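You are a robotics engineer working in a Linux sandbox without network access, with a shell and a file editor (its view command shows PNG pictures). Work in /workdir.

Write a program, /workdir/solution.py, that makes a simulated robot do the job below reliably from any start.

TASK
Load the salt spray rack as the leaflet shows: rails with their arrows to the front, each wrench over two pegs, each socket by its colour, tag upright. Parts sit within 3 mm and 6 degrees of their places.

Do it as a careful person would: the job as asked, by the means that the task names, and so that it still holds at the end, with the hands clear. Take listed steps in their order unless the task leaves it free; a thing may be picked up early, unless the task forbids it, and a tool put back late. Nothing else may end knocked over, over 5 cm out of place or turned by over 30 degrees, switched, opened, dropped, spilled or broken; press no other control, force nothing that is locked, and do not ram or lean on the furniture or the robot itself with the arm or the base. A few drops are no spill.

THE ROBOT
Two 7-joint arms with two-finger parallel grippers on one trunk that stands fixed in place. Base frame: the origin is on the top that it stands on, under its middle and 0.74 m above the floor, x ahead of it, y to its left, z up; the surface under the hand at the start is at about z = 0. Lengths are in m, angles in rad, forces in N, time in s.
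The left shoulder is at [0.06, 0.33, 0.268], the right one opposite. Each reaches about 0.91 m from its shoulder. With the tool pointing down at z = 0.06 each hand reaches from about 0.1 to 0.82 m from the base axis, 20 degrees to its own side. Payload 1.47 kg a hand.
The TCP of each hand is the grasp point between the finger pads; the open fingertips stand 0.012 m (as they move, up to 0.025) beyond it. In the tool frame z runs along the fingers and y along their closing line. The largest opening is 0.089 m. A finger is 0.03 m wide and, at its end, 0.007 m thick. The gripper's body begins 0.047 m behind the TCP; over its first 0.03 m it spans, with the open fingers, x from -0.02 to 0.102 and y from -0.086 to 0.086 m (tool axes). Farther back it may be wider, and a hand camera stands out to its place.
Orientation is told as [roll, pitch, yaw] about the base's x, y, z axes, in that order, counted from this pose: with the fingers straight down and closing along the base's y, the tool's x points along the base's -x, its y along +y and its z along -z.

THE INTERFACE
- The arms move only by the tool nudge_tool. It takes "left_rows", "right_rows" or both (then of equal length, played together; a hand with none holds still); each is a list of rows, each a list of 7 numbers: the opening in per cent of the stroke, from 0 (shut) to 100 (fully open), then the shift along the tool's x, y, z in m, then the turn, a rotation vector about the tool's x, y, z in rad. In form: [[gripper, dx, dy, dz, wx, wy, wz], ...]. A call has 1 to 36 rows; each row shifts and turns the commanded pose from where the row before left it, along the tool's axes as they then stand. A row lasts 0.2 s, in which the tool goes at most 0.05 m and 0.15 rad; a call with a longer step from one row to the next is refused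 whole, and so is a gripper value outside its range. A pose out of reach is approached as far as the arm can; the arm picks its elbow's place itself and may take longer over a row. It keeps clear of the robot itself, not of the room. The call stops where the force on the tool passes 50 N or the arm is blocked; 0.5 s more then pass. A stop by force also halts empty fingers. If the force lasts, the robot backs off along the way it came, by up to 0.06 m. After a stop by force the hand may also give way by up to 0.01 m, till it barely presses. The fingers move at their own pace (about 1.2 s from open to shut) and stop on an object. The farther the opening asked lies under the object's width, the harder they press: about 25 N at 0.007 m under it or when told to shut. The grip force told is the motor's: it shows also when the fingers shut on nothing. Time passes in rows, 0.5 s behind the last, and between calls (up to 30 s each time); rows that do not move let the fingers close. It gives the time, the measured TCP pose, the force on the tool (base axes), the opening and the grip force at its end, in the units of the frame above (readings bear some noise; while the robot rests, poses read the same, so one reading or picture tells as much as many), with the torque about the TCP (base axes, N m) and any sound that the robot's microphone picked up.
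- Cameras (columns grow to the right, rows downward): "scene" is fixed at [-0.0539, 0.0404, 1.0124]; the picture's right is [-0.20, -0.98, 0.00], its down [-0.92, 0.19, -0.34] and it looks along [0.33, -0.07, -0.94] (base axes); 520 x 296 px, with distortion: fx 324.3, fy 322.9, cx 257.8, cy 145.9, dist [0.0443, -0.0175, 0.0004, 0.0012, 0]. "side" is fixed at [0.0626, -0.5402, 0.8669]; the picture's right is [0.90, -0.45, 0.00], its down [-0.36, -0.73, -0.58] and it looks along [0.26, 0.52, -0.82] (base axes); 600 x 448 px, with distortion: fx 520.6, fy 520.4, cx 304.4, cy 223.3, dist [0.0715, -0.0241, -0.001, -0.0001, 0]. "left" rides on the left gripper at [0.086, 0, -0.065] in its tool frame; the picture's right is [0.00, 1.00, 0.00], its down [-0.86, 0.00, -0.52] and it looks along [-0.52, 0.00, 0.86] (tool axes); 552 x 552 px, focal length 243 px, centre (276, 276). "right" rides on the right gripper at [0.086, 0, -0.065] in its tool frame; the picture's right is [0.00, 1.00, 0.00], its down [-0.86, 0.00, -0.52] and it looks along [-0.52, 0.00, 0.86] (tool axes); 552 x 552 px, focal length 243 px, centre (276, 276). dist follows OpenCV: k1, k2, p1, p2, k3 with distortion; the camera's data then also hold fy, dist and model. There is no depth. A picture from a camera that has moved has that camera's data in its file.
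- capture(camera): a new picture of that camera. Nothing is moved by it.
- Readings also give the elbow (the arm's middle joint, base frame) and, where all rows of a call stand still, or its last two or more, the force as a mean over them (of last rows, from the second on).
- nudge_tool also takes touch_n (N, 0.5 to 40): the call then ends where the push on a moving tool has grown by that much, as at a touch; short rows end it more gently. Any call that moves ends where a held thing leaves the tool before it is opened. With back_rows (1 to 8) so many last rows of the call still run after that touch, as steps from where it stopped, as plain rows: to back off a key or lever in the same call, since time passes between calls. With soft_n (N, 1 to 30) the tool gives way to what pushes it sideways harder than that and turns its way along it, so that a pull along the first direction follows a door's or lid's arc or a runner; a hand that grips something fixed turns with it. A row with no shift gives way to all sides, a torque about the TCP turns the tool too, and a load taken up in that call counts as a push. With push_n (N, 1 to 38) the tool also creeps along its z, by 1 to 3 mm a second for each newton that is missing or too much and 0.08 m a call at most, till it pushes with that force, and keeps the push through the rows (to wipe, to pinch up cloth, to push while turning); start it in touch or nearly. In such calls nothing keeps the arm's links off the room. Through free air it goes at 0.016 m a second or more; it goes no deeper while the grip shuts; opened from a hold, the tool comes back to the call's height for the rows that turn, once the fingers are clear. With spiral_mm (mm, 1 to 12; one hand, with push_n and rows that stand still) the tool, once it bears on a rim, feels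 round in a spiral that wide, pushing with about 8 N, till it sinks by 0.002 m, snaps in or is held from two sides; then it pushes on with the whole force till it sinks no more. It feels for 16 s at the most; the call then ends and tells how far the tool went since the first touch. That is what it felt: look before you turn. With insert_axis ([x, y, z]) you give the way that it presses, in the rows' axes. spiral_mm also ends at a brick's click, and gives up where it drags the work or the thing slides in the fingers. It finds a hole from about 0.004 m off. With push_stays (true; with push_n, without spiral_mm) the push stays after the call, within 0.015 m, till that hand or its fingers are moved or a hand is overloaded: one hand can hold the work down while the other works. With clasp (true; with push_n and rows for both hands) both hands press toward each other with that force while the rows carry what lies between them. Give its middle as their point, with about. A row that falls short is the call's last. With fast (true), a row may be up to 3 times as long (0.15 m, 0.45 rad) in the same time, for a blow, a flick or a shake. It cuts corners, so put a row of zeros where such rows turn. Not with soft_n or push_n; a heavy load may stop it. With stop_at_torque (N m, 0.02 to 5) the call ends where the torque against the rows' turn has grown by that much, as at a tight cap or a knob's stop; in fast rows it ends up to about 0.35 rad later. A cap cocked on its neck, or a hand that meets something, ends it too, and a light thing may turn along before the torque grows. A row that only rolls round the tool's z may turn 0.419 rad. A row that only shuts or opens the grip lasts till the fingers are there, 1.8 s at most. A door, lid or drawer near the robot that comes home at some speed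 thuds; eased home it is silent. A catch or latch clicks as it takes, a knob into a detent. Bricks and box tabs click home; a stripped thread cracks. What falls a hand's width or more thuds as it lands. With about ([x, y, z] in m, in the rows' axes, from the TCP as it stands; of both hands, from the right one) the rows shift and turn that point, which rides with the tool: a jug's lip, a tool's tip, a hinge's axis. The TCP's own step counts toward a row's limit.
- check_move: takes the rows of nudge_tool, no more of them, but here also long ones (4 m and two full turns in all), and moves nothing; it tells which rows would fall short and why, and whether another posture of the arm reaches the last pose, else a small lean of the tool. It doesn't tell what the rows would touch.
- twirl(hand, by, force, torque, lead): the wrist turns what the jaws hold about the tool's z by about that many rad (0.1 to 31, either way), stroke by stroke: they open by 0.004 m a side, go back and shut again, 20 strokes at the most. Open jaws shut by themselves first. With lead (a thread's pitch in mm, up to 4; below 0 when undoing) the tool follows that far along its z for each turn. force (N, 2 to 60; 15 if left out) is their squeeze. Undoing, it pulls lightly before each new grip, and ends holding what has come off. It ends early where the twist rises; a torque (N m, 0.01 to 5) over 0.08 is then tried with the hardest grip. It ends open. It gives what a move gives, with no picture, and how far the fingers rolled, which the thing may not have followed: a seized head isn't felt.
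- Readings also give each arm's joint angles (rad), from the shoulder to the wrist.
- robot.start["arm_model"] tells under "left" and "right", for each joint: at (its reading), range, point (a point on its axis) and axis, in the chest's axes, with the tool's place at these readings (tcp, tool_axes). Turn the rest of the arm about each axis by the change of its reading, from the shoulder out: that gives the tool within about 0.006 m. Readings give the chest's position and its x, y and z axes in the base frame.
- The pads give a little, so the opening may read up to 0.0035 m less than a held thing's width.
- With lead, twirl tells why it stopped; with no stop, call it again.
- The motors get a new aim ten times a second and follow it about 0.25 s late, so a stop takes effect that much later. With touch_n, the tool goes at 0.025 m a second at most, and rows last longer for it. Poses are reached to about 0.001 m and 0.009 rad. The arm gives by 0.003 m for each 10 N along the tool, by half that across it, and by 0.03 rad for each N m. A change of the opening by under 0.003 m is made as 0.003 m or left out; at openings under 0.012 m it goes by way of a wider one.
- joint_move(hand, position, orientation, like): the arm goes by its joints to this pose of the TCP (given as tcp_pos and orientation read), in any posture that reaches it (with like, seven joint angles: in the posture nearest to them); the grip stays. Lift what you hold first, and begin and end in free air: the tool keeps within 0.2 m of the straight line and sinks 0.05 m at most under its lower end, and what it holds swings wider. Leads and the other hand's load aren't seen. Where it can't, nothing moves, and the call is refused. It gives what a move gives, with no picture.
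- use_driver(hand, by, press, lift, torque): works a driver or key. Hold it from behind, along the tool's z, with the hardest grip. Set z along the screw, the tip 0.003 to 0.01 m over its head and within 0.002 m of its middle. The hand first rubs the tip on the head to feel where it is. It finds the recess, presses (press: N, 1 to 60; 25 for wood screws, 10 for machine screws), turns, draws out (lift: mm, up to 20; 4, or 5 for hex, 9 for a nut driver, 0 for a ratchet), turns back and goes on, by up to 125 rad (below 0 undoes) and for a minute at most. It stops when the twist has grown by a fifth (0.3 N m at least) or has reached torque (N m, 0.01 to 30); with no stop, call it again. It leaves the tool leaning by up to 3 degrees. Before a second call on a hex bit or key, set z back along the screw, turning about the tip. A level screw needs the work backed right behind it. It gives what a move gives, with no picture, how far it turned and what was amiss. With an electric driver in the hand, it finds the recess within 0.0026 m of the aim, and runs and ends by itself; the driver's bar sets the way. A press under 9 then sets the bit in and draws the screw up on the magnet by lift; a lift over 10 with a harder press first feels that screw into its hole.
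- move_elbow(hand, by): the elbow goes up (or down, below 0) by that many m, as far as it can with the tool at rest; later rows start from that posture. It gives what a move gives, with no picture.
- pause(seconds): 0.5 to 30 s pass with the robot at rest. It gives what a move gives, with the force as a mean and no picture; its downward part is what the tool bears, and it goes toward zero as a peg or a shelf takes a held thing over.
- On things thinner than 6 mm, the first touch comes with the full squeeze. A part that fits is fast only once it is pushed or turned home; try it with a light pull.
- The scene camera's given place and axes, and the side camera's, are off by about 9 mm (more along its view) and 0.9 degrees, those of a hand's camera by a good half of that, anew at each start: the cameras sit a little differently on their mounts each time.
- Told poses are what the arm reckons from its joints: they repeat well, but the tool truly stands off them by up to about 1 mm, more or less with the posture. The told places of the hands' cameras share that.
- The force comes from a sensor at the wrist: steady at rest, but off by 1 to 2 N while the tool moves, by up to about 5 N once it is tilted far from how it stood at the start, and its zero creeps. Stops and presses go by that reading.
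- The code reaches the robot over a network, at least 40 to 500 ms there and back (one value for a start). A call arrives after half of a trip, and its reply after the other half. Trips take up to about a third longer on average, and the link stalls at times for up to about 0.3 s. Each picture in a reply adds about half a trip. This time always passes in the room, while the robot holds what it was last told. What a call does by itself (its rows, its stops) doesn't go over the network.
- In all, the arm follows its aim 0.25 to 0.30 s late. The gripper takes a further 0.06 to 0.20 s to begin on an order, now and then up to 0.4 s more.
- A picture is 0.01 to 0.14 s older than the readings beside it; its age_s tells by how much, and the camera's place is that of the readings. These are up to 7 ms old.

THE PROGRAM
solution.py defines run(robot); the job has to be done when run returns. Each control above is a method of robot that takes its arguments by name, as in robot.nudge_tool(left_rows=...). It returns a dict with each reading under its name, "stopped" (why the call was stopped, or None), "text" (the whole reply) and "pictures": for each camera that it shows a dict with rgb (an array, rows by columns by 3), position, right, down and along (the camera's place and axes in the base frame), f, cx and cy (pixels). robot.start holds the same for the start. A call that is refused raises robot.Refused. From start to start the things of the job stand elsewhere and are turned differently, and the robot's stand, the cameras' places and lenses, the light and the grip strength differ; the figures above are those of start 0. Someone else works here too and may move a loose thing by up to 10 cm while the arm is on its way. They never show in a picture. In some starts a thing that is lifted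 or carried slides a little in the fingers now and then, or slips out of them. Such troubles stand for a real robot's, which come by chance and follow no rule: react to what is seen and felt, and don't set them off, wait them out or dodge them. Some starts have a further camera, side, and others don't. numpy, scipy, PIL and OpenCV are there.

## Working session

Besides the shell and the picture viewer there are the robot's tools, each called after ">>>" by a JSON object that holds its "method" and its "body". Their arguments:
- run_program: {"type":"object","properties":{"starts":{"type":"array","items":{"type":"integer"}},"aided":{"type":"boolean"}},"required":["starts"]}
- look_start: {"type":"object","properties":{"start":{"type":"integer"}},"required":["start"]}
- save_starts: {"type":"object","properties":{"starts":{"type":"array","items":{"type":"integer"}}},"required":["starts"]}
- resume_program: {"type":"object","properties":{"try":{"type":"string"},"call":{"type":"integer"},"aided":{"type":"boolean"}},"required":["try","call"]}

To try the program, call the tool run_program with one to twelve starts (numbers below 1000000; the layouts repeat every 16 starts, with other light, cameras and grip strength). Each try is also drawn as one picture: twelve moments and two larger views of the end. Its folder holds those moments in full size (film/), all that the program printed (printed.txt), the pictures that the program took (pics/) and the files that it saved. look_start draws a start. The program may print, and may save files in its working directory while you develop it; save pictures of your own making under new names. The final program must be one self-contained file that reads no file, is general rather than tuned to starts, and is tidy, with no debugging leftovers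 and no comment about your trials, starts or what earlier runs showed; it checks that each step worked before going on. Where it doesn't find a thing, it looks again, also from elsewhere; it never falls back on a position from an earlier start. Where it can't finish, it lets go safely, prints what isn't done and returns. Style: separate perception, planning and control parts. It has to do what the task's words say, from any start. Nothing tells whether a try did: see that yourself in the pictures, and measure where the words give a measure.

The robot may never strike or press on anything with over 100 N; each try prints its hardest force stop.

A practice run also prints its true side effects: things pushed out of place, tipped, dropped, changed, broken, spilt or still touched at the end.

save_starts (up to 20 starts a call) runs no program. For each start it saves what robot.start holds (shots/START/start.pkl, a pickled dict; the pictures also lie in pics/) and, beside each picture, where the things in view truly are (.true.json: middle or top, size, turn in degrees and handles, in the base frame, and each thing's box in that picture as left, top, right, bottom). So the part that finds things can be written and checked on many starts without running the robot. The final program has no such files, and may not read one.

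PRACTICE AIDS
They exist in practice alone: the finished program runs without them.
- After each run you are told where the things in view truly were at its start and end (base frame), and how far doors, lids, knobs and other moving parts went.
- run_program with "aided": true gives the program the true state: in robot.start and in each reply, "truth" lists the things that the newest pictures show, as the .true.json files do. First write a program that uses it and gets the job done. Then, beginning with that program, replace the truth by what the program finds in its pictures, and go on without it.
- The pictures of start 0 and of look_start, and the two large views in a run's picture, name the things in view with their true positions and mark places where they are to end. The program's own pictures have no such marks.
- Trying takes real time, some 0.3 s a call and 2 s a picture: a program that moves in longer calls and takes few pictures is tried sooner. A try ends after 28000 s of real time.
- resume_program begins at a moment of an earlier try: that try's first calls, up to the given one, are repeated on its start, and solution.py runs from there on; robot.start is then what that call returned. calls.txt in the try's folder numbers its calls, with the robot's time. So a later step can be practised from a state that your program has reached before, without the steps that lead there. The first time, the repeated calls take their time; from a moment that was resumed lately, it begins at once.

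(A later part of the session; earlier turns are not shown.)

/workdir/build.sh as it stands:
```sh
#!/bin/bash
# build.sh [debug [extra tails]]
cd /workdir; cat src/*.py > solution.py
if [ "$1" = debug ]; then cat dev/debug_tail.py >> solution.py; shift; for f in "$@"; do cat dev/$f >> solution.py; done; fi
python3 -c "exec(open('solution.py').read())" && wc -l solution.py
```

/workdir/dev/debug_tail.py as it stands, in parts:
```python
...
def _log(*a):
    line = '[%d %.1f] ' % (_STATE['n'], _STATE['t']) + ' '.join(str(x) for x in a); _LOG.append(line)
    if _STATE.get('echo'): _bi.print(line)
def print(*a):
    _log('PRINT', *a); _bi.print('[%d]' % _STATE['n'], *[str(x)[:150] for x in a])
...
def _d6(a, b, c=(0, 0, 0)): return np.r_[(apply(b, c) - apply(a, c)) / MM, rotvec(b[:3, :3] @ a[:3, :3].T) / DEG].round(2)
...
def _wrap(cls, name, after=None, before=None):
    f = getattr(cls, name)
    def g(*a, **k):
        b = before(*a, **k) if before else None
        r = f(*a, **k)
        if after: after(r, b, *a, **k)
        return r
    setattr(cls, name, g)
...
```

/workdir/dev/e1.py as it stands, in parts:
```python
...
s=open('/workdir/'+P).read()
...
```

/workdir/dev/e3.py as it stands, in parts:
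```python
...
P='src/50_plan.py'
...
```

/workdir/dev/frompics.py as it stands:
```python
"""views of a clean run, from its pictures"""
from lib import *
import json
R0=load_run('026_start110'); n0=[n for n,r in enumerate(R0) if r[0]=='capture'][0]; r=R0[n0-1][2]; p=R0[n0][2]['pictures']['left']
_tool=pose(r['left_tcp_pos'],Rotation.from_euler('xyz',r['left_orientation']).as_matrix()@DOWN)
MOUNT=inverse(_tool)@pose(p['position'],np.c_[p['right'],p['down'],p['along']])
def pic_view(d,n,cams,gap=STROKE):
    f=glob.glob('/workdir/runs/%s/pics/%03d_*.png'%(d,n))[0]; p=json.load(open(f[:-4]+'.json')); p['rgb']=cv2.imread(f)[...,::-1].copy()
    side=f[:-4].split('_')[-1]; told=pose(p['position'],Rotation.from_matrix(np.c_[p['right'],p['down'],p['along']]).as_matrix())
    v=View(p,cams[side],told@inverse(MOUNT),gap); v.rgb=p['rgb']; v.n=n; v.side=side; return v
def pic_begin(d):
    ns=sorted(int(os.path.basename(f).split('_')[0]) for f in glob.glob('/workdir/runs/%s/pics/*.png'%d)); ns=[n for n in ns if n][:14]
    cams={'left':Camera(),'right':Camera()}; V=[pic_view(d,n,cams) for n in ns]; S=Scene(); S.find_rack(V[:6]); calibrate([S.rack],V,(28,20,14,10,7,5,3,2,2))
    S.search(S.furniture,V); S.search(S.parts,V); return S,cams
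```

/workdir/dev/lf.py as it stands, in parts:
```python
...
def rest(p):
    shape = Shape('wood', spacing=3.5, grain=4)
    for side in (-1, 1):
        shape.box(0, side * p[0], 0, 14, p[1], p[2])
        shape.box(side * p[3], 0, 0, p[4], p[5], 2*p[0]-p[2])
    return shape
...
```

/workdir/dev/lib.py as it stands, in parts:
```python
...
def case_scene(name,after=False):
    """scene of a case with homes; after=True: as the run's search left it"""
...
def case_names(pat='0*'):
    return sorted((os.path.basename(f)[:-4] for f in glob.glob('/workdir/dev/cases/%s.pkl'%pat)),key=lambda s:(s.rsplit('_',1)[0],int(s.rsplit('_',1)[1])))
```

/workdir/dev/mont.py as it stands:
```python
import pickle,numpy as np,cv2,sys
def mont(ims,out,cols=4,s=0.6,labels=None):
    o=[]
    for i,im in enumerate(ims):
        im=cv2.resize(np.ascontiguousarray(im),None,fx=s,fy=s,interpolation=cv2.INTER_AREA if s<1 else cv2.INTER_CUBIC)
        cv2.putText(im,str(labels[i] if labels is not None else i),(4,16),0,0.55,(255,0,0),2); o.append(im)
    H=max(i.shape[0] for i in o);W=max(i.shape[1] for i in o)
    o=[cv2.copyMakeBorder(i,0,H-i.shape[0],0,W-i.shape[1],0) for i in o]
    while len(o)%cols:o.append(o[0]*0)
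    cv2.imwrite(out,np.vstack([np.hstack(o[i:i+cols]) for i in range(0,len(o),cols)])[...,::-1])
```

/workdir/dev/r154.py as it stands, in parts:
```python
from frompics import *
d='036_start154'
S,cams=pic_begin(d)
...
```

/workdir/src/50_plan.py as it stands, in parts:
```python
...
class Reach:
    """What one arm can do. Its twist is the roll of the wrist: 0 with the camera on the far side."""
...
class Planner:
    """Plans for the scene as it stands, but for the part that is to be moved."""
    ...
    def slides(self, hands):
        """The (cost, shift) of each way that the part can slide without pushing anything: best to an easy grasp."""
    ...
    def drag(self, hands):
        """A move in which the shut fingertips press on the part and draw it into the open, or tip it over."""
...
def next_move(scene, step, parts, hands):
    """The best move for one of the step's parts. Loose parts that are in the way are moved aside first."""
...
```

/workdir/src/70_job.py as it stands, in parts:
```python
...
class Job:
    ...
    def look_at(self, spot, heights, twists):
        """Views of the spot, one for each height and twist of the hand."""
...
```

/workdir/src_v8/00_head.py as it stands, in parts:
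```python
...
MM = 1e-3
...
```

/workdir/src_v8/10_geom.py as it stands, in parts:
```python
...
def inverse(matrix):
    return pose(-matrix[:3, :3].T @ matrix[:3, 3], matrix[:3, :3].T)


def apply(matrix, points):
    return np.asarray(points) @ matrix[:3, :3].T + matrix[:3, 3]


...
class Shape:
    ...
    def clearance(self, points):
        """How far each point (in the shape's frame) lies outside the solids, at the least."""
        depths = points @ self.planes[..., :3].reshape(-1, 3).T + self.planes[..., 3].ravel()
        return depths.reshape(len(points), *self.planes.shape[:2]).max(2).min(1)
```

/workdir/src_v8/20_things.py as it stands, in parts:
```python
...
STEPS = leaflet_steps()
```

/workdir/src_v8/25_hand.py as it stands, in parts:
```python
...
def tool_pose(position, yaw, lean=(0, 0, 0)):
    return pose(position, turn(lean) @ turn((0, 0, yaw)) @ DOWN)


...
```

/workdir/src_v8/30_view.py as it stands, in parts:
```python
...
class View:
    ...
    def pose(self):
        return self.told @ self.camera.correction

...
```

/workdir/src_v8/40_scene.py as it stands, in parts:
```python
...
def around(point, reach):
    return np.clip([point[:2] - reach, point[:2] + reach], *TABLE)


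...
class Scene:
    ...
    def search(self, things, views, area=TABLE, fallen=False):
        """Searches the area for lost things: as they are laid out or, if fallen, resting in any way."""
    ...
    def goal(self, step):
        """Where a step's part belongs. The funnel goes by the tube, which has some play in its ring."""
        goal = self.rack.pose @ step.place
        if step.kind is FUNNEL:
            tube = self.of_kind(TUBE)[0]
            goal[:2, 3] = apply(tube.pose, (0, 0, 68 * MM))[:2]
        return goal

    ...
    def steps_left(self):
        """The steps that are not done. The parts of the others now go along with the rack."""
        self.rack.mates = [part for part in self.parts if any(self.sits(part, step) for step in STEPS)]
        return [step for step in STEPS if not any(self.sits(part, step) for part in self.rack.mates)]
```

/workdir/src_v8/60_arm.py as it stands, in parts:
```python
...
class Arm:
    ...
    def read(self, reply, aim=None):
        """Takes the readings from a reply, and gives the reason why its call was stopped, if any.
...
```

```bash
cd /workdir/dev; sed -n 124,134p ../runs/036_start154/calls.txt; cat > mk154.py <<'E'
from frompics import *
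S,cams=pic_begin('036_start154')
for part,step in zip(S.parts[:4],STEPS): part.pose=S.goal(step)
T=[S.rack,S.tag_holder,*S.furniture,*S.parts]
st=dict(poses=[t.pose.tolist() for t in T],lost=[bool(t.lost) for t in T],cams={k:(c.correction.tolist(),[np.array(x).tolist() for x in c.tints]) for k,c in cams.items()})
print([(t.kind.name,t.lost) for t in T])
open('resume154.py','w').write('''
_ST=%r
def _begin(s):
    S=s.scene; T=[S.rack,S.tag_holder,*S.furniture,*S.parts]
    for t,p,l in zip(T,_ST['poses'],_ST['lost']): t.pose=t.home=np.array(p); t.lost=l
    for a in s.arms: c,t=_ST['cams'][a.side]; a.camera.correction=np.array(c); a.camera.tints=[np.array(x) for x in t]
    S.steps_left(); S.parts[4].lost=True
Job.begin=_begin
_sl=Scene.steps_left
Scene.steps_left=lambda s:[x for x in _sl(s) if 'wrench' in x.name or 'rail' in x.name]
_wrap(Job,'drag',lambda r,b,s,m:_log('dragged',(m.part.middle/MM).round(),((m.goal-m.part.pose)[:2,3]/MM).round()))
def _inspect(s):
    S=s.scene; rest=[t for t in S.furniture if 'rest' in t.kind.name][0]; P=np.array(_ST['poses'][[S.rack,S.tag_holder,*S.furniture].index(rest)])
    V=s.look_at(P[:3,3],(0.18,0.18,0.18),(1.9,0,-1.9)); rest.lost=True; S.search([rest],V,around(P[:3,3],0.2)); print('rest moved',_d6(P,rest.pose))
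Job.inspect=_inspect
'''%st)
E
OMP_NUM_THREADS=1 python3 mk154.py; cd ..; cat src/30_view.py | sed -n 1,60p; cat src/40_scene.py
```

```text
124 268.9 s nudge_tool
125 269.0 s capture
126 270.8 s nudge_tool
127 272.4 s nudge_tool
128 273.8 s nudge_tool
129 275.1 s nudge_tool
130 276.9 s nudge_tool
131 278.3 s nudge_tool
132 279.5 s nudge_tool
133 282.8 s nudge_tool
134 282.9 s capture
[('rack', False), ('tag holder', True), ('leaflet', False), ('instrument stand', False), ('funnel holder', False), ('wrench rest', False), ('rail', False), ('rail', False), ('blue wrench', False), ('gold wrench', False), ('black wrench', False), ('silver wrench', False), ('silver socket', False), ('black socket', False), ('gold socket', False), ('blue socket', False), ('tag', False), ('tube', False), ('funnel', False)]


# ======================================================================================
# Perception 1: pictures, and shapes fitted to their edges
# ======================================================================================

# Each paint's ranges of warmth (red over blue), hue (green per warmth) and lightness.
# They are logarithms, counted from the colour of the table.
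ANY = (-9, 9)
PAINTS = {'blue': ((-9, -0.27), ANY, ANY), 'gold': ((0.2, 9), (0.14, 0.8), ANY),
          'orange': ((0.33, 9), (-0.25, 0.1), ANY), 'wood': ((0.18, 0.62), (-0.1, 0.14), ANY),
          'red': ((0.25, 9), (-9, -0.28), ANY), 'black': ((-0.27, 0.18), ANY, (-9, -0.68)),
          'white': ((-0.19, -0.035), ANY, (-0.45, 9)), 'slate': ((-0.27, -0.11), ANY, (-0.6, 0.02)),
          'silver': ((-0.27, 0.09), ANY, (-0.65, 9))}


def within(values, low, high, softness):
    margin = np.minimum((values - low) / softness(low), (high - values) / softness(high))
    return np.clip(margin + 0.5, 0, 1)


def tones_of(image):
    """Warmth, greenness and lightness of each pixel."""
    red, green, blue = np.moveaxis(np.log(image + 8), -1, 0)
    return np.stack([red - blue, green - (red + blue) / 2, (red + green + blue) / 3], -1)


@dataclass
class Camera:
    """What is learnt about a hand camera: how it truly sits on its mount, and its colour cast."""
    correction: np.ndarray = field(default_factory=pose)
    tints: list = field(default_factory=list)


class View:
    """One picture of a hand camera."""

    def __init__(self, picture, camera, tool, gap):
        self.camera, self.tool, self.gap = camera, tool, gap
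        axes = np.c_[picture['right'], picture['down'], picture['along']]
        self.told = pose(picture['position'], Rotation.from_matrix(axes).as_matrix())
        self.focal, self.centre = picture['f'], np.array([picture['cx'], picture['cy']]) - 0.5
        self.image = cv2.GaussianBlur(np.asarray(picture['rgb'], np.float32), (0, 0), 0.7)
        self.mask_hand()
        steps = np.linalg.norm(self.image[:, 1:] - self.image[:, :-1], axis=2)
        self.noise = np.median(steps[self.free[:, 1:] > 0]) + 0.3
        self.paints = {}
        tones = tones_of(self.image[self.free > 0][::7])
        self.dull = tones[(np.abs(tones[:, 0] - 0.15) < 0.25) & (tones[:, 2] > 4.2)]
        if self.eye[2] > 0.3 and len(self.dull):
            table = np.abs(self.dull[:, 0] - np.percentile(self.dull[:, 0], 72)) < 0.04
            camera.tints.append(np.median(self.dull[table, :2], axis=0))

    @property
    def pose(self):
        return self.told @ self.camera.correction

    @property
    def eye(self):
        return self.pose[:3, 3]


# ======================================================================================
# Perception 3: the scene
# ======================================================================================

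TABLE = np.array([(-0.12, -0.68), (0.8, 0.65)])
ROBOT = Body(robot_shape(), pose())
NOWHERE = pose((0, 0, -10))
FOUND, GONE = 0.36, 0.24                # the credit that shows a thing to be at a place, or not to be there
RESTING, SEATED, FALLEN = slack_of(4, 0.3, 0.4, 5), slack_of(1.5, 0.5, 0.3, 2), slack_of(4, 6, 3, 6)
VIVID = ('blue', 'gold', 'orange')      # paints that no other one is taken for
WIDE, NEAR = (10, 6, 4, 2.5, 2), (4, 2.5, 2)


def credit(body, views, blockers=()):
    """How well the views show the body there. White takes on the table's colour in the shade, so it counts less."""
    edges, colours = likeness(body, views, blockers)
    return max(edges * min(1, colours / 0.6), edges - 0.3 if body.shape.colour == 'white' else 0)


def overlap(a, b):
    """Whether two bodies take up the same room."""
    if np.linalg.norm(a.middle - b.middle) > a.shape.radius + b.shape.radius:
        return False
    return any(np.mean(one.shape.clearance(apply(inverse(one.pose), other.skin[::5])) < 0.5 * MM) > 0.4
               for one, other in ((a, b), (b, a)))


def borne(body, others):
    """Whether the body rests on something: it neither floats nor has sunk into the table."""
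    points = np.vstack([apply(body.pose, body.shape.corners), body.skin])
    gaps = (other.shape.clearance(apply(inverse(other.pose), points)).min() for other in others
            if np.linalg.norm(other.middle - body.middle) < other.shape.radius + body.shape.radius)
    return points[:, 2].min() > -4.5 * MM and min([points[:, 2].min(), *gaps]) < 4 * MM


def around(point, reach):
    return np.clip([point[:2] - reach, point[:2] + reach], *TABLE)


@dataclass
class Find:
    """A place where a thing of that kind may be, and the slack that its way of resting leaves it."""
    credit: float
    pose: np.ndarray
    kind: Kind
    slack: np.ndarray

    @property
    def body(self):
        return Body(self.kind.shape, self.pose)


class Thing(Body):
    """A loose thing where it was last seen. It is lost until found, and once that place shows empty."""

    def __init__(self, kind):
        super().__init__(kind.shape, raised(NOWHERE, kind.stand))
        self.kind, self.lost, self.slack = kind, True, RESTING
        self.home = self.pose           # where it was last seen at rest
        self.mates = []                 # the things that go along with it
        self.strayed = False            # whether it has had to be searched for, and so may have turned over
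        self.leads = []                 # where searches have put it since it was last in the hand
        self.lost_at = None             # where it went missing before the first of them
        self.face_down = False          # whether it lies on its lettering
        self.folds = 0                  # how often it has been folded over for that reason

    def mates_at(self, place):
        """Its mates, if it were at that place. They go along only while it is upright."""
        return [Body(mate.shape, place @ inverse(self.pose) @ mate.pose) for mate in self.mates if place[2, 2] > 0.98]

    def move(self, place):
        bodies = self.mates_at(place)
        for mate, body in zip(self.mates, bodies):
            mate.pose = body.pose
        self.pose, self.home, self.lost, self.mates = place, place, False, self.mates if bodies else []

    def match(self, place, views, slack, reaches, blockers, axes=None):
        """The credit and the pose of its best fit to the views near that place."""
        body = fit(Body(self.shape, place), views, slack, reaches, blockers, axes, self.mates_at(place))
        return credit(body, views, [*blockers, *self.mates_at(body.pose)]), body.pose

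    def finds(self, mosaic, ways, slacks, blockers=()):
        """Its fits at the most likely places of the mosaic, where it rests in one of the (pose, period) ways."""
        def may_be(body):
            return (ROBOT.shape.clearance(body.skin[::5]).min() > -4 * MM
                    and likeness(body, mosaic.views, blockers)[1] > 0.2)

        places = [(score - 0.04 * rank * (len(ways) > 1), place) for rest, period in ways
                  for rank, (score, place) in enumerate(mosaic.places(self.shape, rest, period, 8))]
        places = sorted(places, key=lambda entry: -entry[0])[:12 + 2 * len(ways)]
        least = 0.6 * places[0][0] * (len(ways) == 1)
        places = [place for score, place in places if score > least and may_be(Body(self.shape, place))]
        reaches = np.geomspace(2.8 * mosaic.cell / MM, 2.5, 4)
        return [Find(*self.match(place, mosaic.views, slack, reaches, blockers), self.kind, slack)
                for place, slack in itertools.product(places, slacks)]

    def fallen_finds(self, mosaic, known, goals):
        """The same for any way of resting, be it cocked in one of its goals.

        The best fits are shaken, in case they have caught on wrong edges.
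        """
        def trust(find):
            letdowns = sum(np.linalg.norm(find.body.middle - lead) < 0.02 for lead in self.leads)
            return (0.9 if find.slack is FALLEN else 1) * 0.87 ** min(letdowns, 3)

        def sound(finds):
            finds = [replace(find, credit=find.credit * trust(find)) for find in finds
                     if borne(find.body, [*known, *self.mates_at(find.pose)])]
            return sorted(finds, key=lambda find: -find.credit)

        def cocked(goal):
            for axis, angle in itertools.product((X, Y), (-0.4, -0.15, 0.15, 0.4)):
                start = raised(goal, 5 * MM) @ pose(self.shape.middle, turn(angle * axis)) @ pose(-self.shape.middle)
                yield Find(*self.match(start, mosaic.views, FALLEN, WIDE[1:], known), kind, FALLEN)

        def shaken(find):
            middle, long = pose(find.body.middle), np.ptp(self.shape.corners[:, 0]) > 0.1
            for share, change in zip(np.linspace(-1, 1, 14), itertools.cycle(kind.lookalikes(True))):
                shakes = (stepped(chance.normal(0, find.slack * scale)) for scale in (0.6, (1, 1, 1, 3, 3, 1)))
                nudge, jolt = (middle @ shake @ inverse(middle) @ find.pose @ change for shake in shakes)
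                slid = find.pose @ pose(0.055 * share * X)
                spun = middle @ flat_pose(0, 0, 0, 2.7 * share) @ inverse(middle) @ find.pose
                for start, reaches in ((nudge, NEAR), (jolt, WIDE[1:]), (slid if long else spun, WIDE[1:])):
                    yield Find(*self.match(start, mosaic.views, find.slack, reaches, known), kind, find.slack)

        kind, chance = self.kind, np.random.default_rng(0)
        heights = np.array([0, PLATE, 28, 42]) * MM
        rests = [flat_pose(0, 0, kind.stand), *kind.rests(heights), *kind.rests(heights[:2], leaning=True)]
        ways = [(rest, kind.period if rest[2, 2] ** 2 > 0.99 else 2 * np.pi) for rest in rests]
        finds = sound([*self.finds(mosaic, ways, [RESTING, FALLEN], known), *itertools.chain(*map(cocked, goals))])
        for slack, upright in itertools.product((RESTING, FALLEN), (False, True)):
            alike = [find for find in finds if find.slack is slack and (abs(find.pose[2, 2]) > 0.8) == upright]
            if alike and finds[0].credit < 0.7:
                finds = sound([*shaken(alike[0])]) + finds
                finds.sort(key=lambda find: -find.credit)
        return finds

    def read_features(self, views, blockers, fallen=False):
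        """Settles which it has of the poses that look nearly alike."""
        def worth(score, place):
            return score + 3 * sum(printed(Body(self.shape, place), view, blockers) for view in views)

        if len(changes := self.kind.lookalikes(fallen)) > 1:
            fits = [self.match(self.pose @ change, views, self.slack, NEAR, blockers) for change in changes]
            self.move(max(fits, key=lambda entry: worth(*entry))[1])


class Hold:
    """A part in the hand. The camera rides with it, so its picture stays the same unless it slides."""
    STILL = np.array([0.01 * MM, MM, 0.01 * MM, 0.02 * DEG, 0.002 * DEG, 0.2 * DEG])     # along the tool's axes
    SLIDING = np.array([MM, 0.5 * MM, 3 * MM, 0.02 * DEG, 1.5 * DEG, 0.2 * DEG])

    def __init__(self, part, view):
        self.part, self.gap = part, view.gap
        self.shape, self.pose = as_seen(part, view), inverse(view.tool) @ part.pose
        self.down = -view.tool[2, :3]       # the way that its weight drew it as it was lifted
        self.edge_on = part.kind is TAG and abs(self.pose[1, 1]) > 0.9

    def measure_droop(self, view):
        """Finds how far the tag has slid. Seen edge-on, only the end of its colour in the picture tells that."""
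        drops = np.arange(0, 25, 0.5) * MM
        corners = apply(self.pose, self.shape.corners * (1, 0, 1)) + drops[:, None, None] * self.down
        outlines = view.project(apply(view.tool, corners))
        ends = outlines[np.arange(len(drops)), outlines[..., 1].argmin(1)]
        gains = sample(view.paint('gold'), [ends - (0, 0.5)], cv2.INTER_LINEAR)[0] / 255 - 0.5
        worth = np.cumsum(gains * -np.diff(ends[:, 1], prepend=ends[0, 1])) - 0.8 * (drops > 0) - 30 * drops
        self.pose = shifted(self.pose, drops[worth.argmax()] * self.down)

    def update(self, view):
        """Brings the part's pose in the tool's frame up to date, and tells whether the view shows the part."""
        def fitted(drop, slack, reaches):
            start = Body(self.shape, view.tool @ shifted(self.pose, drop * self.down))
            body = fit(start, [view], slack, reaches, (), view.tool)
            match = Match(body, view, 2)
            return match.support() / match.weight.sum() if match.size else 0, inverse(view.tool) @ body.pose

        still = fitted(0, self.STILL, NEAR)
        slid = max((fitted(drop * MM, self.SLIDING, WIDE[1:]) for drop in range(0, 21, 4)), key=lambda entry: entry[0])
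        support, self.pose = slid if slid[0] > still[0] + 0.15 and not self.edge_on else still
        self.part.pose = view.tool @ self.pose
        return support > 0.33

    def tool_for(self, place):
        return place @ inverse(self.pose)


class Scene:
    def __init__(self):
        self.rack, self.tag_holder = Thing(RACK), Thing(TAG_HOLDER)
        self.parts = [Thing(step.kind) for step in STEPS]
        self.furniture = [Thing(kind) for kind in FURNITURE]
        self.of_kind(TAG)[0].mates = [self.tag_holder]

    def of_kind(self, kind):
        return [thing for thing in (*self.parts, *self.furniture) if thing.kind is kind]

    @property
    def surroundings(self):
        return Body(SURROUNDINGS, self.of_kind(INSTRUMENT_STAND)[0].pose)

    def others(self, *left_out):
        things = (self.rack, self.tag_holder, *self.furniture, *self.parts)
        return [ROBOT, *(thing for thing in things if thing.pose[2, 3] > -1 and thing not in left_out)]

    def find_rack(self, views):
        """Finds the rack before the cameras are calibrated, and calibrates them roughly on it."""
        for _, place in Mosaic(views, TABLE, 6 * MM).places(RACK.shape, pose(), RACK.period, 2):
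            body = Body(RACK.shape, place)
            calibrate([body], views, (22, 16, 12, 8, 5, 3))
            if credit(body, views) > FOUND:
                return self.rack.move(body.pose)
            for view in views:
                view.camera.correction = pose()

    def search(self, things, views, area=TABLE, fallen=False):
        """Searches the area for lost things: as they are laid out or, if fallen, resting in any way."""
        @cache
        def mosaic_of(cell, colour):
            masked = [body for body in known if colour is None or colour in body.shape.paint]
            return Mosaic([view.without(masked) for view in views], area, cell)

        known = self.others(*things, *(mate for thing in things for mate in thing.mates))
        known = [body for body in known if body is ROBOT or body is self.tag_holder or not body.lost]
        finds = []
        for kind, thing in {thing.kind: thing for thing in things}.items():
            vivid = fallen and kind.shape.colour in VIVID
            mosaic = mosaic_of(6 * MM if kind.shape.radius > 0.11 else 2.5 * MM, kind.shape.colour if vivid else None)
            if fallen and kind.grips:
                goals = [self.goal(step) for step in STEPS if step.kind is kind and not self.rack.lost]
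                likely = [(goal, SEATED) for goal in goals]
                likely += [(other.home, RESTING) for other in things if other.kind is kind]
                finds += [Find(*thing.match(place, views, slack, NEAR, known), kind, RESTING)
                          for place, slack in likely]
                finds += thing.fallen_finds(mosaic, known, goals)
            else:
                finds += thing.finds(mosaic, [(flat_pose(0, 0, kind.stand), kind.period)], [RESTING])
        for find in sorted(finds, key=lambda find: -find.credit):
            thing = next((thing for thing in things if thing.lost and thing.kind is find.kind), None)
            if thing and find.credit > FOUND and not any(overlap(find.body, other) for other in known):
                thing.move(find.pose)
                thing.slack, thing.strayed = find.slack, fallen
                thing.leads += [thing.middle] * fallen
                thing.read_features(views, known, fallen)
                known.append(thing)

    def check(self, thing, views, slack=None, least=FOUND):
        """Refines a thing's pose from views that show it, or finds that it is lost."""
        blockers = self.others(thing, *thing.mates)
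        for reaches in (NEAR, WIDE):
            score, place = thing.match(thing.pose, views, thing.slack if slack is None else slack, reaches, blockers)
            if score > (0.5 if reaches is NEAR else least):
                return thing.move(place)
        thing.lost = True

    def check_rack(self, view):
        """Places the rack as this one view has it, which takes out the arm's error in its present posture."""
        self.rack.move(flat_pose(*self.rack.pose[:2, 3], 0, yaw_of(self.rack.pose)))
        self.check(self.rack, [view], slack_of(3, 0.1, 0.3, 2), GONE)
        self.rack.lost &= view.shows(self.rack.skin[::4], self.others(self.rack)).mean() > 0.15

    def check_seat(self, part, views):
        """Checks a part that should be in its place, also against the chance that it has stuck higher up."""
        blockers = self.others(part)
        self.check(part, views, SEATED)
        stuck, _ = part.match(raised(part.pose, 5 * MM), views, FALLEN, WIDE, blockers)
        part.lost |= stuck > credit(part, views, blockers) + 0.06

    def review(self, views):
        """Checks the loose parts that the views show well: they may have been moved or knocked over."""
        for part in self.loose_parts():
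            blockers = self.others(part, *part.mates)
            showing = [view for view in views if view.shows(part.skin[::4], blockers).mean() > 0.8]
            if showing and credit(part, showing, blockers) < FOUND:
                self.check(part, showing, least=GONE if len(showing) == 1 else FOUND)

    def loose_parts(self):
        return [part for part in self.parts if not part.lost and part not in self.rack.mates]

    def goal(self, step):
        """Where a step's part belongs. The funnel goes by the tube, which has some play in its ring."""
        goal = self.rack.pose @ step.place
        if step.kind is FUNNEL:
            tube = self.of_kind(TUBE)[0]
            goal[:2, 3] = apply(tube.pose, (0, 0, 68 * MM))[:2]
        return goal

    def sits(self, part, step):
        """Whether the part is in the step's place, well within the 3 mm and 6 degrees allowed."""
        if part.lost or part.kind is not step.kind:
            return False
        error = inverse(self.rack.pose @ step.place) @ part.pose
        twist = part.kind.period and np.abs(wrap(yaw_of(error) - part.kind.turns)).min()
        return (np.linalg.norm(apply(error, part.shape.middle) - part.shape.middle) < 2.7 * MM
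                and max(twist, angle_between(error[:3, 2], Z)) < 5 * DEG)

    def steps_left(self):
        """The steps that are not done. The parts of the others now go along with the rack."""
        self.rack.mates = [part for part in self.parts if any(self.sits(part, step) for step in STEPS)]
        return [step for step in STEPS if not any(self.sits(part, step) for part in self.rack.mates)]
```

```bash
cd /workdir; ./build.sh debug resume154.py
```

```text
2221 solution.py
```

>>> {"method": "resume_program", "body": {"try": "036_start154", "call": 132}}

```text
start 154: the program ran to its end; ended at 672 s after 129 calls; force stops 0; side effects: none; picture: runs/038_start154/film.png
truly, at the start (base frame, m): rack base middle [0.293, 0.09, 0.017], turned -90.0 degrees; peg rail middle [0.4, 0.291, 0.018], turned -99.0 degrees; peg rail middle [0.471, 0.346, 0.018], turned -85.0 degrees; silver ring wrench middle [0.322, -0.183, 0.017], turned 8.0 degrees; silver test socket middle [0.139, 0.235, 0.019], turned 122.0 degrees; black ring wrench middle [0.311, -0.103, 0.017], turned 8.0 degrees; black test socket middle [0.284, 0.291, 0.019], turned -73.0 degrees; gold ring wrench middle [0.327, -0.222, 0.017], turned 8.0 degrees; gold test socket middle [0.222, 0.302, 0.019], turned 34.0 degrees; blue ring wrench middle [0.316, -0.143, 0.017], turned 8.0 degrees; blue test socket middle [0.265, 0.357, 0.019], turned -89.0 degrees; collector tube middle [0.338, 0.51, 0.038], turned 160.0 degrees; fog funnel middle [0.155, 0.468, 0.023], turned -14.0 degrees; batch tag middle [0.452, 0.43, 0.029], turned -92.0 degrees; funnel holder middle [0.31, 0.415, 0.012], turned -90.0 degrees; tag holder middle [0.452, 0.43, 0.009], turned -92.0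 degrees
truly, at the end (base frame, m): rack base middle [0.293, 0.09, 0.017], turned -90.0 degrees; peg rail middle [0.258, 0.166, 0.032], turned -107.0 degrees; peg rail middle [0.256, 0.015, 0.032], turned -75.0 degrees; silver ring wrench middle [0.205, 0.091, 0.041], turned -91.0 degrees; silver test socket middle [0.139, 0.235, 0.019], turned 122.0 degrees; black ring wrench middle [0.24, 0.09, 0.04], turned -91.0 degrees; black test socket middle [0.284, 0.291, 0.019], turned -73.0 degrees; gold ring wrench middle [0.274, 0.09, 0.04], turned -91.0 degrees; gold test socket middle [0.222, 0.302, 0.019], turned 34.0 degrees; blue ring wrench middle [0.31, 0.09, 0.04], turned -91.0 degrees; blue test socket middle [0.265, 0.357, 0.019], turned -89.0 degrees; collector tube middle [0.338, 0.51, 0.038], turned 160.0 degrees; fog funnel middle [0.155, 0.468, 0.023], turned -14.0 degrees; batch tag middle [0.452, 0.43, 0.029], turned -92.0 degrees; stem thermometer middle [0.287, -0.35, 0.069], turned -90.0 degrees; air pipe middle [0.345, -0.35, 0.077], turned -90.0 degrees
[128] rest moved [ 0.38  0.77 -0.1  -0.35 -0.02  0.02]
[129] The rack is loaded.
```

```bash
cd /workdir; grep -n "plan\|PRINT\|search\|dragged\|STOPPED" runs/038_start154/log.txt | cut -c1-200; cat dev/endv.py; cd dev; python3 endv.py 038
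```

```text
1:[6 292.2] search [('black wrench', ([314, -59, 3], [-0.0, -0.04, 1.0], 'R', np.float64(0.68)))]
2:[10 332.1] plan black wrench 1 DRAG w0 cost 16.94 gap 3 lean 0/0 tw 1.0/0.9 [0.314, -0.06, 0.033]
6:[13 345.2] plan black wrench 1 DRAG w0 cost 13.11 gap 3 lean 0/0 tw 1.0/0.9 [0.315, -0.059, 0.034]
9:[18 371.0] dragged [315. -59.   4.] [80.  0.]
10:[24 384.5] search [('black wrench', ([394, -67, 3], [-0.01, 0.01, 1.0], 'R', np.float64(0.66)))]
11:[28 424.6] plan black wrench 1 RELAY w11 cost 13.61 gap 24 lean 1/0 tw 0.8/-0.9 [0.424, -0.067, 0.026]
15:[31 433.2] plan black wrench 1 RELAY w11 cost 14.53 gap 24 lean 0/0 tw 0.8/-0.9 [0.425, -0.067, 0.027]
26:[48 466.4] plan black wrench 1 RELAY w22 cost 5.87 gap 35 lean 50/50 tw -2.0/2.7 [0.141, 0.591, 0.03]
31:[53 476.1] plan black wrench 1 RELAY w22 cost 5.97 gap 35 lean 50/50 tw -2.0/-1.6 [0.141, 0.591, 0.03]
38:[72 531.1] search [('black wrench', ([327, 589, 4], [-0.0, 0.01, 1.0], 'R', np.float64(0.75)))]
39:[76 558.6] plan black wrench 1 final w11 cost 5.85 gap 17 lean 1/0 tw 2.4/-0.7 [0.327, 0.589, 0.026]
43:[79 566.1] plan black wrench 1 final w11 cost 4.96 gap 24 lean 1/0 tw 2.3/-0.6 [0.307, 0.589, 0.029]
48:[84 575.4] plan black wrench 1 final w11 cost 5.17 gap 24 lean 1/0 tw 2.3/-0.6 [0.307, 0.589, 0.028]
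62:[102 611.1] plan silver wrench 1 final w12 cost 1.63 gap 19 lean 1/0 tw 1.2/-0.6 [0.323, -0.182, 0.033]
66:[105 617.5] plan silver wrench 1 final w12 cost 1.56 gap 19 lean 1/0 tw 1.2/-0.6 [0.324, -0.182, 0.032]
80:[128 664.0] search [('wrench rest', ([320, -162, 7], [-0.0, -0.0, 1.0], 'R', np.float64(0.71)))]
81:[128 664.0] PRINT rest moved [ 0.38  0.77 -0.1  -0.35 -0.02  0.02]
82:[129 671.6] PRINT The rack is loaded.
import glob,cv2,numpy as np,os,sys
from mont import mont
ds=sorted(glob.glob('/workdir/runs/%s_start*'%sys.argv[1])); ims=[]
for d in ds:
    fs=sorted(glob.glob(d+'/pics/*.png'),key=lambda f:int(os.path.basename(f).split('_')[0]))
    ims.append(cv2.imread(fs[-2])[0:350,80:470,::-1])
mont(ims,'/workdir/v/a.png',3,1.45,[d[-3:] for d in ds])
```

View /workdir/runs/038_start154/film.png

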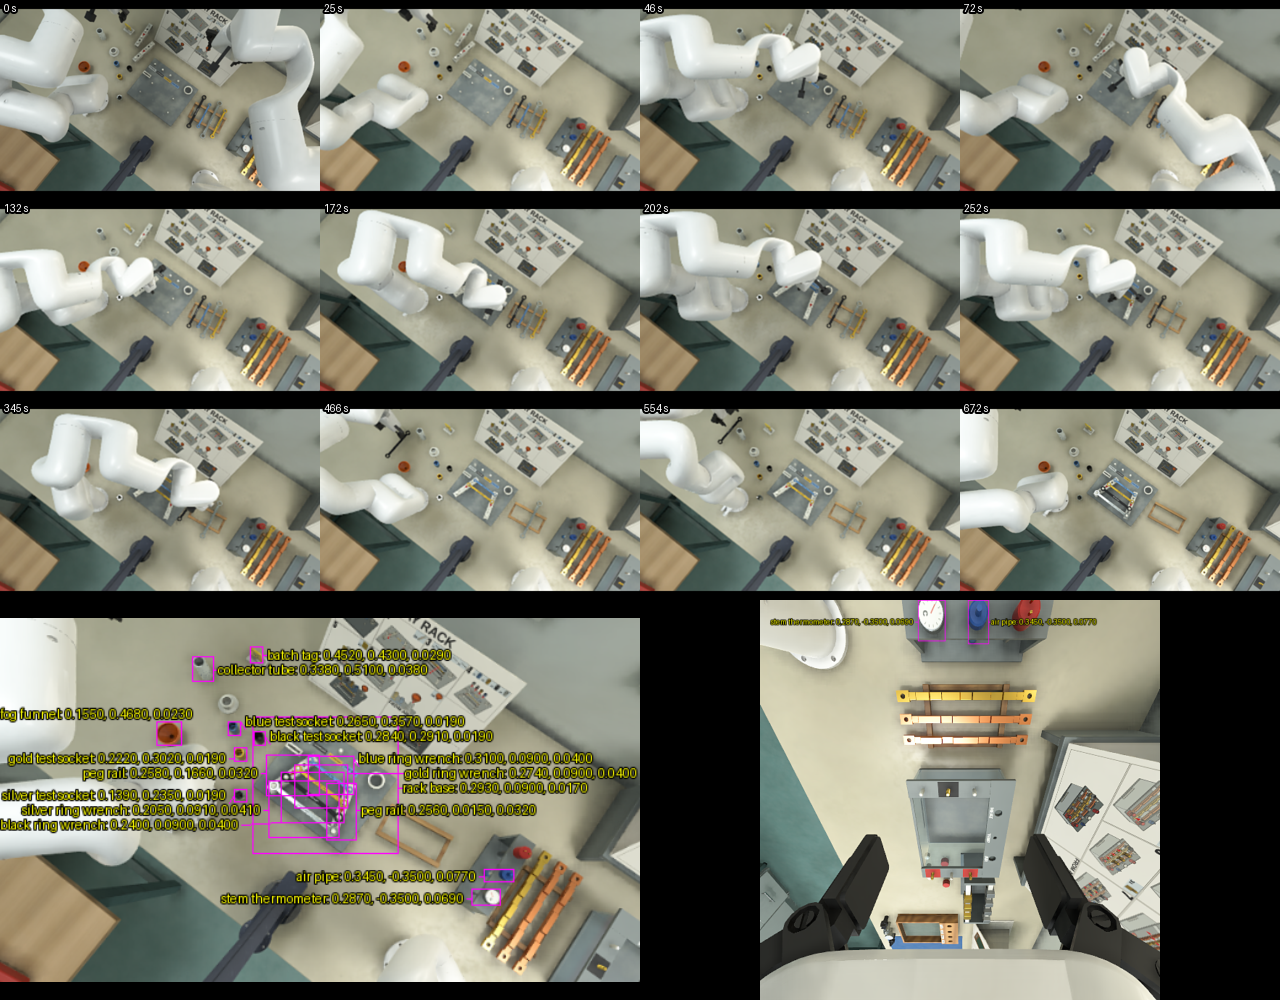

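```bash
cd /workdir/dev; ls ../runs/038_start154/pics | grep png | tail -8; python3 - <<'E'
import cv2,glob,os
from mont import mont
fs=sorted(glob.glob('/workdir/runs/038_start154/pics/*.png'),key=lambda f:int(os.path.basename(f).split('_')[0]))
mont([cv2.imread(f)[40:400,60:490,::-1] for f in (fs[-4],fs[-9])],'/workdir/v/a.png',2,1.6,['a','b'])
E
```

```text
279_left.png
283_left.png
287_left.png
289_left.png
294_left.png
297_left.png
299_left.png
301_left.png
```

View /workdir/v/a.png

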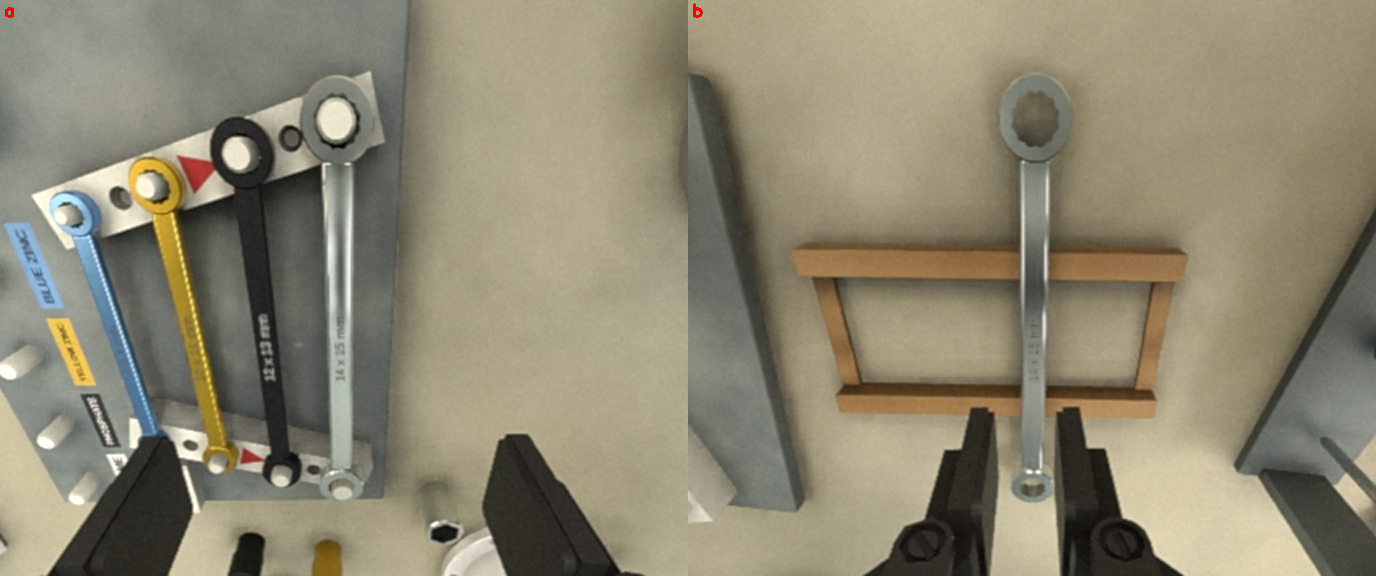

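```bash
cd /workdir/dev; cat > d_all.py <<'E'
from lib import *
hands=[(Reach(s),tool_pose((0.3,0.3*Reach(s).sign,0.3),0),0) for s in ('left','right')]
names=case_names(); print(len(names)); n=0; none=0; t0=time.time()
for name in names[::3]:
    S,C,was=case_scene(name,True)
    for p in was:
        if p.lost or p not in S.parts: continue
        S.steps_left()
        if p in S.rack.mates: continue
        t=time.time(); m=Planner(S,p).drag(hands); n+=1; none+=not m
        print(name,p.kind.name,(p.middle/MM).round(),p.pose[2,2].round(2),'NONE' if not m else (((m.goal-m.part.pose)[:2,3]/MM).round(),round(m.cost,1)),'%.0fs'%(time.time()-t),flush=True)
    if time.time()-t0>420: break
print(n,none)
E
OMP_NUM_THREADS=1 timeout 560 python3 d_all.py | cut -c1-130 | tail -60
```

```text
344Traceback (most recent call last):
  File "/workdir/dev/d_all.py", line 5, in <module>
    S,C,was=case_scene(name,True)
            ~~~~~~~~~~^^^^^^^^^^^
  File "/workdir/dev/lib.py", line 71, in case_scene
    for t,(p,l,f) in zip(T,C['after']):
                           ~^^^^^^^^^
KeyError: 'after'
```

```bash
cd /workdir/dev; sed -i 's/^    S,C,was=case_scene(name,True)/    try: S,C,was=case_scene(name,True)\n    except KeyError: continue/' d_all.py; OMP_NUM_THREADS=1 timeout 560 python3 d_all.py | cut -c1-130 | tail -70
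```

```text
344
016_start36_106 rail [561.  72.  19.] 1.0 (array([-13.,   7.]), np.float64(-2.4)) 15s
016_start36_524 blue socket [353. 115.  20.] 1.0 (array([-13.,   7.]), np.float64(-3.2)) 17s
016_start36_589 tag [535. 241.   2.] -0.0 (array([21., 21.]), np.float64(6.0)) 15s
016_start36_639 tube [ 79. 195.  15.] 0.0 (array([ 21., -77.]), np.float64(1.3)) 74s
016_start40_164 black wrench [ 342. -203.   22.] 0.98 (array([ -8., -13.]), np.float64(3.4)) 4s
016_start40_273 silver socket [ 509. -254.   26.] -0.04 (array([  0., -80.]), np.float64(-2.4)) 56s
016_start40_305 silver socket [ 510. -255.   13.] 0.0 NONE 49s
016_start40_393 blue socket [390. -17.  25.] -0.02 (array([-13.,  -8.]), np.float64(10.4)) 64s
016_start40_414 blue socket [390. -17.  25.] -0.02 (array([-13.,  -8.]), np.float64(10.4)) 74s
016_start40_498 tube [104. 225.  15.] 0.0 (array([ 21., -77.]), np.float64(8.1)) 128s
10 1
```

```bash
cd /workdir/dev; sed -n '/def drag/,/return best/p' ../src_v8/50_plan.py; cat > d_one.py <<'E'
from lib import *
hands=[(Reach(s),tool_pose((0.3,0.3*Reach(s).sign,0.3),0),0) for s in ('left','right')]
S,C,was=case_scene('016_start40_305',True); S.steps_left()
p=[p for p in was if 'silver socket' in p.kind.name][0]
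P=Planner(S,p); sl=sorted(P.slides(hands),key=lambda s:s[0]); print(len(sl),[(round(c,1),(s[:2]/MM).round()) for c,s in sl[:5]])
step=[s for s in STEPS if s.kind is p.kind][0]
m=next_move(S,step,[p],hands); print(m and (m.part.kind.name,m.final,m.cost,m.grasp.width))
for b in P.bodies: print(getattr(getattr(b,'kind',None),'name','-'), round(b.shape.clearance(apply(inverse(b.pose),p.skin)).min()/MM), (b.middle/MM).round())
exec(open('../src_v8/50_plan.py').read())
m=Planner(S,p).drag(hands); print('old',m and (m.cost,(m.goal-p.pose)[:2,3]))
E
OMP_NUM_THREADS=1 timeout 560 python3 d_one.py | cut -c1-250
```

```text
    def drag(self, hands):
        """A move in which the shut fingertips press on the part and draw it into the open, or tip it over."""
        part, skin, moves = self.part, self.part.skin[::2], []
        top = skin[np.linalg.norm((skin - part.middle)[:, :2], axis=1) < 15 * MM, 2].max() + 2 * MM
        beside = KDTree(self.cloud[:, self.cloud[2] > skin[:, 2].min() + 2.5 * MM].T)
        for heading in np.arange(0, 360, 15) * DEG:
            way = turn(heading * Z) @ X
            spare = np.array([beside.query(skin + length * way)[0].min() for length in np.linspace(0, DRAG, 9)])
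            hindrance = (2000 * np.maximum(min(spare[0], 3 * MM) - spare, 0).sum() - 300 * min(spare[-1], 0.02)
                         - 2 * abs(way @ part.pose[:3, 2]))
            for (reach, _, extra), quarter, lean, ahead in itertools.product(hands, range(4), (0, 0.4), (0, 6 * MM)):
                sideways = turn(reach.polar(part.middle)[1] * Z) @ Y
                tool = tool_pose(part.middle, heading + quarter * np.pi / 2, lean * sideways)
                tips = apply(tool, [(x, y, fingertip(SHUT)) for x in (-0.015, 0.015) for y in (-0.008, 0.008)])
                touch = tips[tips[:, 2] < tips[:, 2].min() + MM].mean(0)
                tool = shifted(tool, (*part.middle[:2], top) + ahead * way - touch)
                grasp = Grasp(inverse(part.pose) @ tool, 0, SHUT)
                cost = sum(self.cost(reach, shifted(tool, share * DRAG * way), grasp) for share in (0, 0.5, 1))
                cost += hindrance + extra + 8 * lean + 300 * ahead
                moves.append(Move(reach, part, grasp, shifted(part.pose, DRAG * way), cost, False))
        return cheapest(moves)

    def route(self, reach, start, end, gap, held=None):
        """Poses from start to end that keep the hand, and the part that it holds, well clear of things."""
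        def cost_of(tool):
            spare = room(self.cloud, tool, hand_boxes(gap))
            if held is not None:
                corners = self.part.shape.corners
                spare = min(spare, room(self.cloud, tool @ held, np.array([(corners.min(0), corners.max(0))])))
            return min(0.02 * reach.strain(tool), 10) + 0.02 + (1 - spare / FAR) ** 2 + 30 * (spare < 5 * MM)

        best, limit = None, np.inf
        for height, detour in itertools.product((0, 0.14, 0.17, 0.21, 0.26, 0.32), (False, True)):
            stations = [raised(tool, max(0, height - tool[2, 3])) for tool in (start, end)]
            if detour:
                azimuth = np.mean([reach.polar(tool[:3, 3])[1] for tool in stations])
                middle = reach.point(0.33, azimuth, max(tool[2, 3] for tool in stations))
                stations[1:1] = [reach.tool(middle, azimuth, *reach.posture(tool)[1:]) for tool in stations]
            path = [stations[0], *(tool for a, b in zip(stations, stations[1:]) for tool in reach.arc(a, b))]
            cost = 3 * height + detour
            for tool in path:
                cost += cost_of(tool) if cost < limit else 0
            if cost < limit:
                best, limit = [*path, end], cost
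        return best
48 [(np.float64(-2.6), array([ -0., -80.])), (np.float64(-2.5), array([-21., -77.])), (np.float64(-2.3), array([-40., -69.])), (np.float64(-2.0), array([-57., -57.])), (np.float64(-1.8), array([-48.,  13.]))]
None
- 375 [ 20.   0. 350.]
rack 58 [324. -50.  16.]
tag holder 445 [460. 298.   8.]
leaflet -12 [590. -61. 135.]
instrument stand 194 [ 344. -498.   70.]
funnel holder 504 [310. 266.  12.]
wrench rest 59 [ 353. -314.    7.]
rail 204 [288.  25.  32.]
rail 154 [ 288. -125.   32.]
blue wrench 152 [341. -50.  39.]
gold wrench 187 [306. -50.  40.]
black wrench 222 [271. -51.  41.]
silver wrench 256 [235. -50.  40.]
black socket 301 [283. 144.  19.]
gold socket 347 [227. 170.  19.]
blue socket 363 [274. 224.  18.]
tag 453 [460. 298.  28.]
tube 595 [ 52. 193.  39.]
funnel 421 [188. 296.  23.]
- 371 [ 441. -813.  226.]
old None
```

```bash
cd /workdir; ./build.sh; awk 'length>120' solution.py | wc -l; cp solution.py clean_039.py; rm -rf src_v9; cp -r src src_v9; python3 - <<'E'
import ast,re,collections
s=open('solution.py').read(); t=ast.parse(s)
names=collections.Counter(re.findall(r'[A-Za-z_]\w*',s))
defs=[n.name for n in ast.walk(t) if isinstance(n,(ast.FunctionDef,ast.ClassDef))]
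defs+=[x.id for n in t.body if isinstance(n,ast.Assign) for tg in n.targets for x in ast.walk(tg) if isinstance(x,ast.Name)]
defs+=[a.asname or a.name for n in t.body if isinstance(n,(ast.Import,ast.ImportFrom)) for a in n.names]
print('unused',[d for d in defs if names[d]<2 and not d.startswith('__')])
E
grep -n "open(\|pickle\|start [0-9]\|trial\|debug" solution.py; sed -n 1,21p solution.py
```

```text
2134 solution.py
0
unused ['run']
"""Loads the salt spray rack as its leaflet shows.

The file has four parts: geometry (poses and the shapes of the things), perception (finding
those shapes in the hand cameras' pictures), planning (grasps and arm postures) and control
(the moves, each one checked before the next).
"""
import copy
import itertools
from contextlib import suppress
from dataclasses import dataclass, field, replace
from functools import cache, cached_property, lru_cache

import cv2
import numpy as np
from scipy.spatial import KDTree
from scipy.spatial.transform import Rotation

MM = 1e-3
DEG = np.pi / 180
X, Y, Z = np.eye(3)
DOWN = np.diag([-1.0, 1.0, -1.0])       # upside down: the tool's axes at roll, pitch and yaw 0
```

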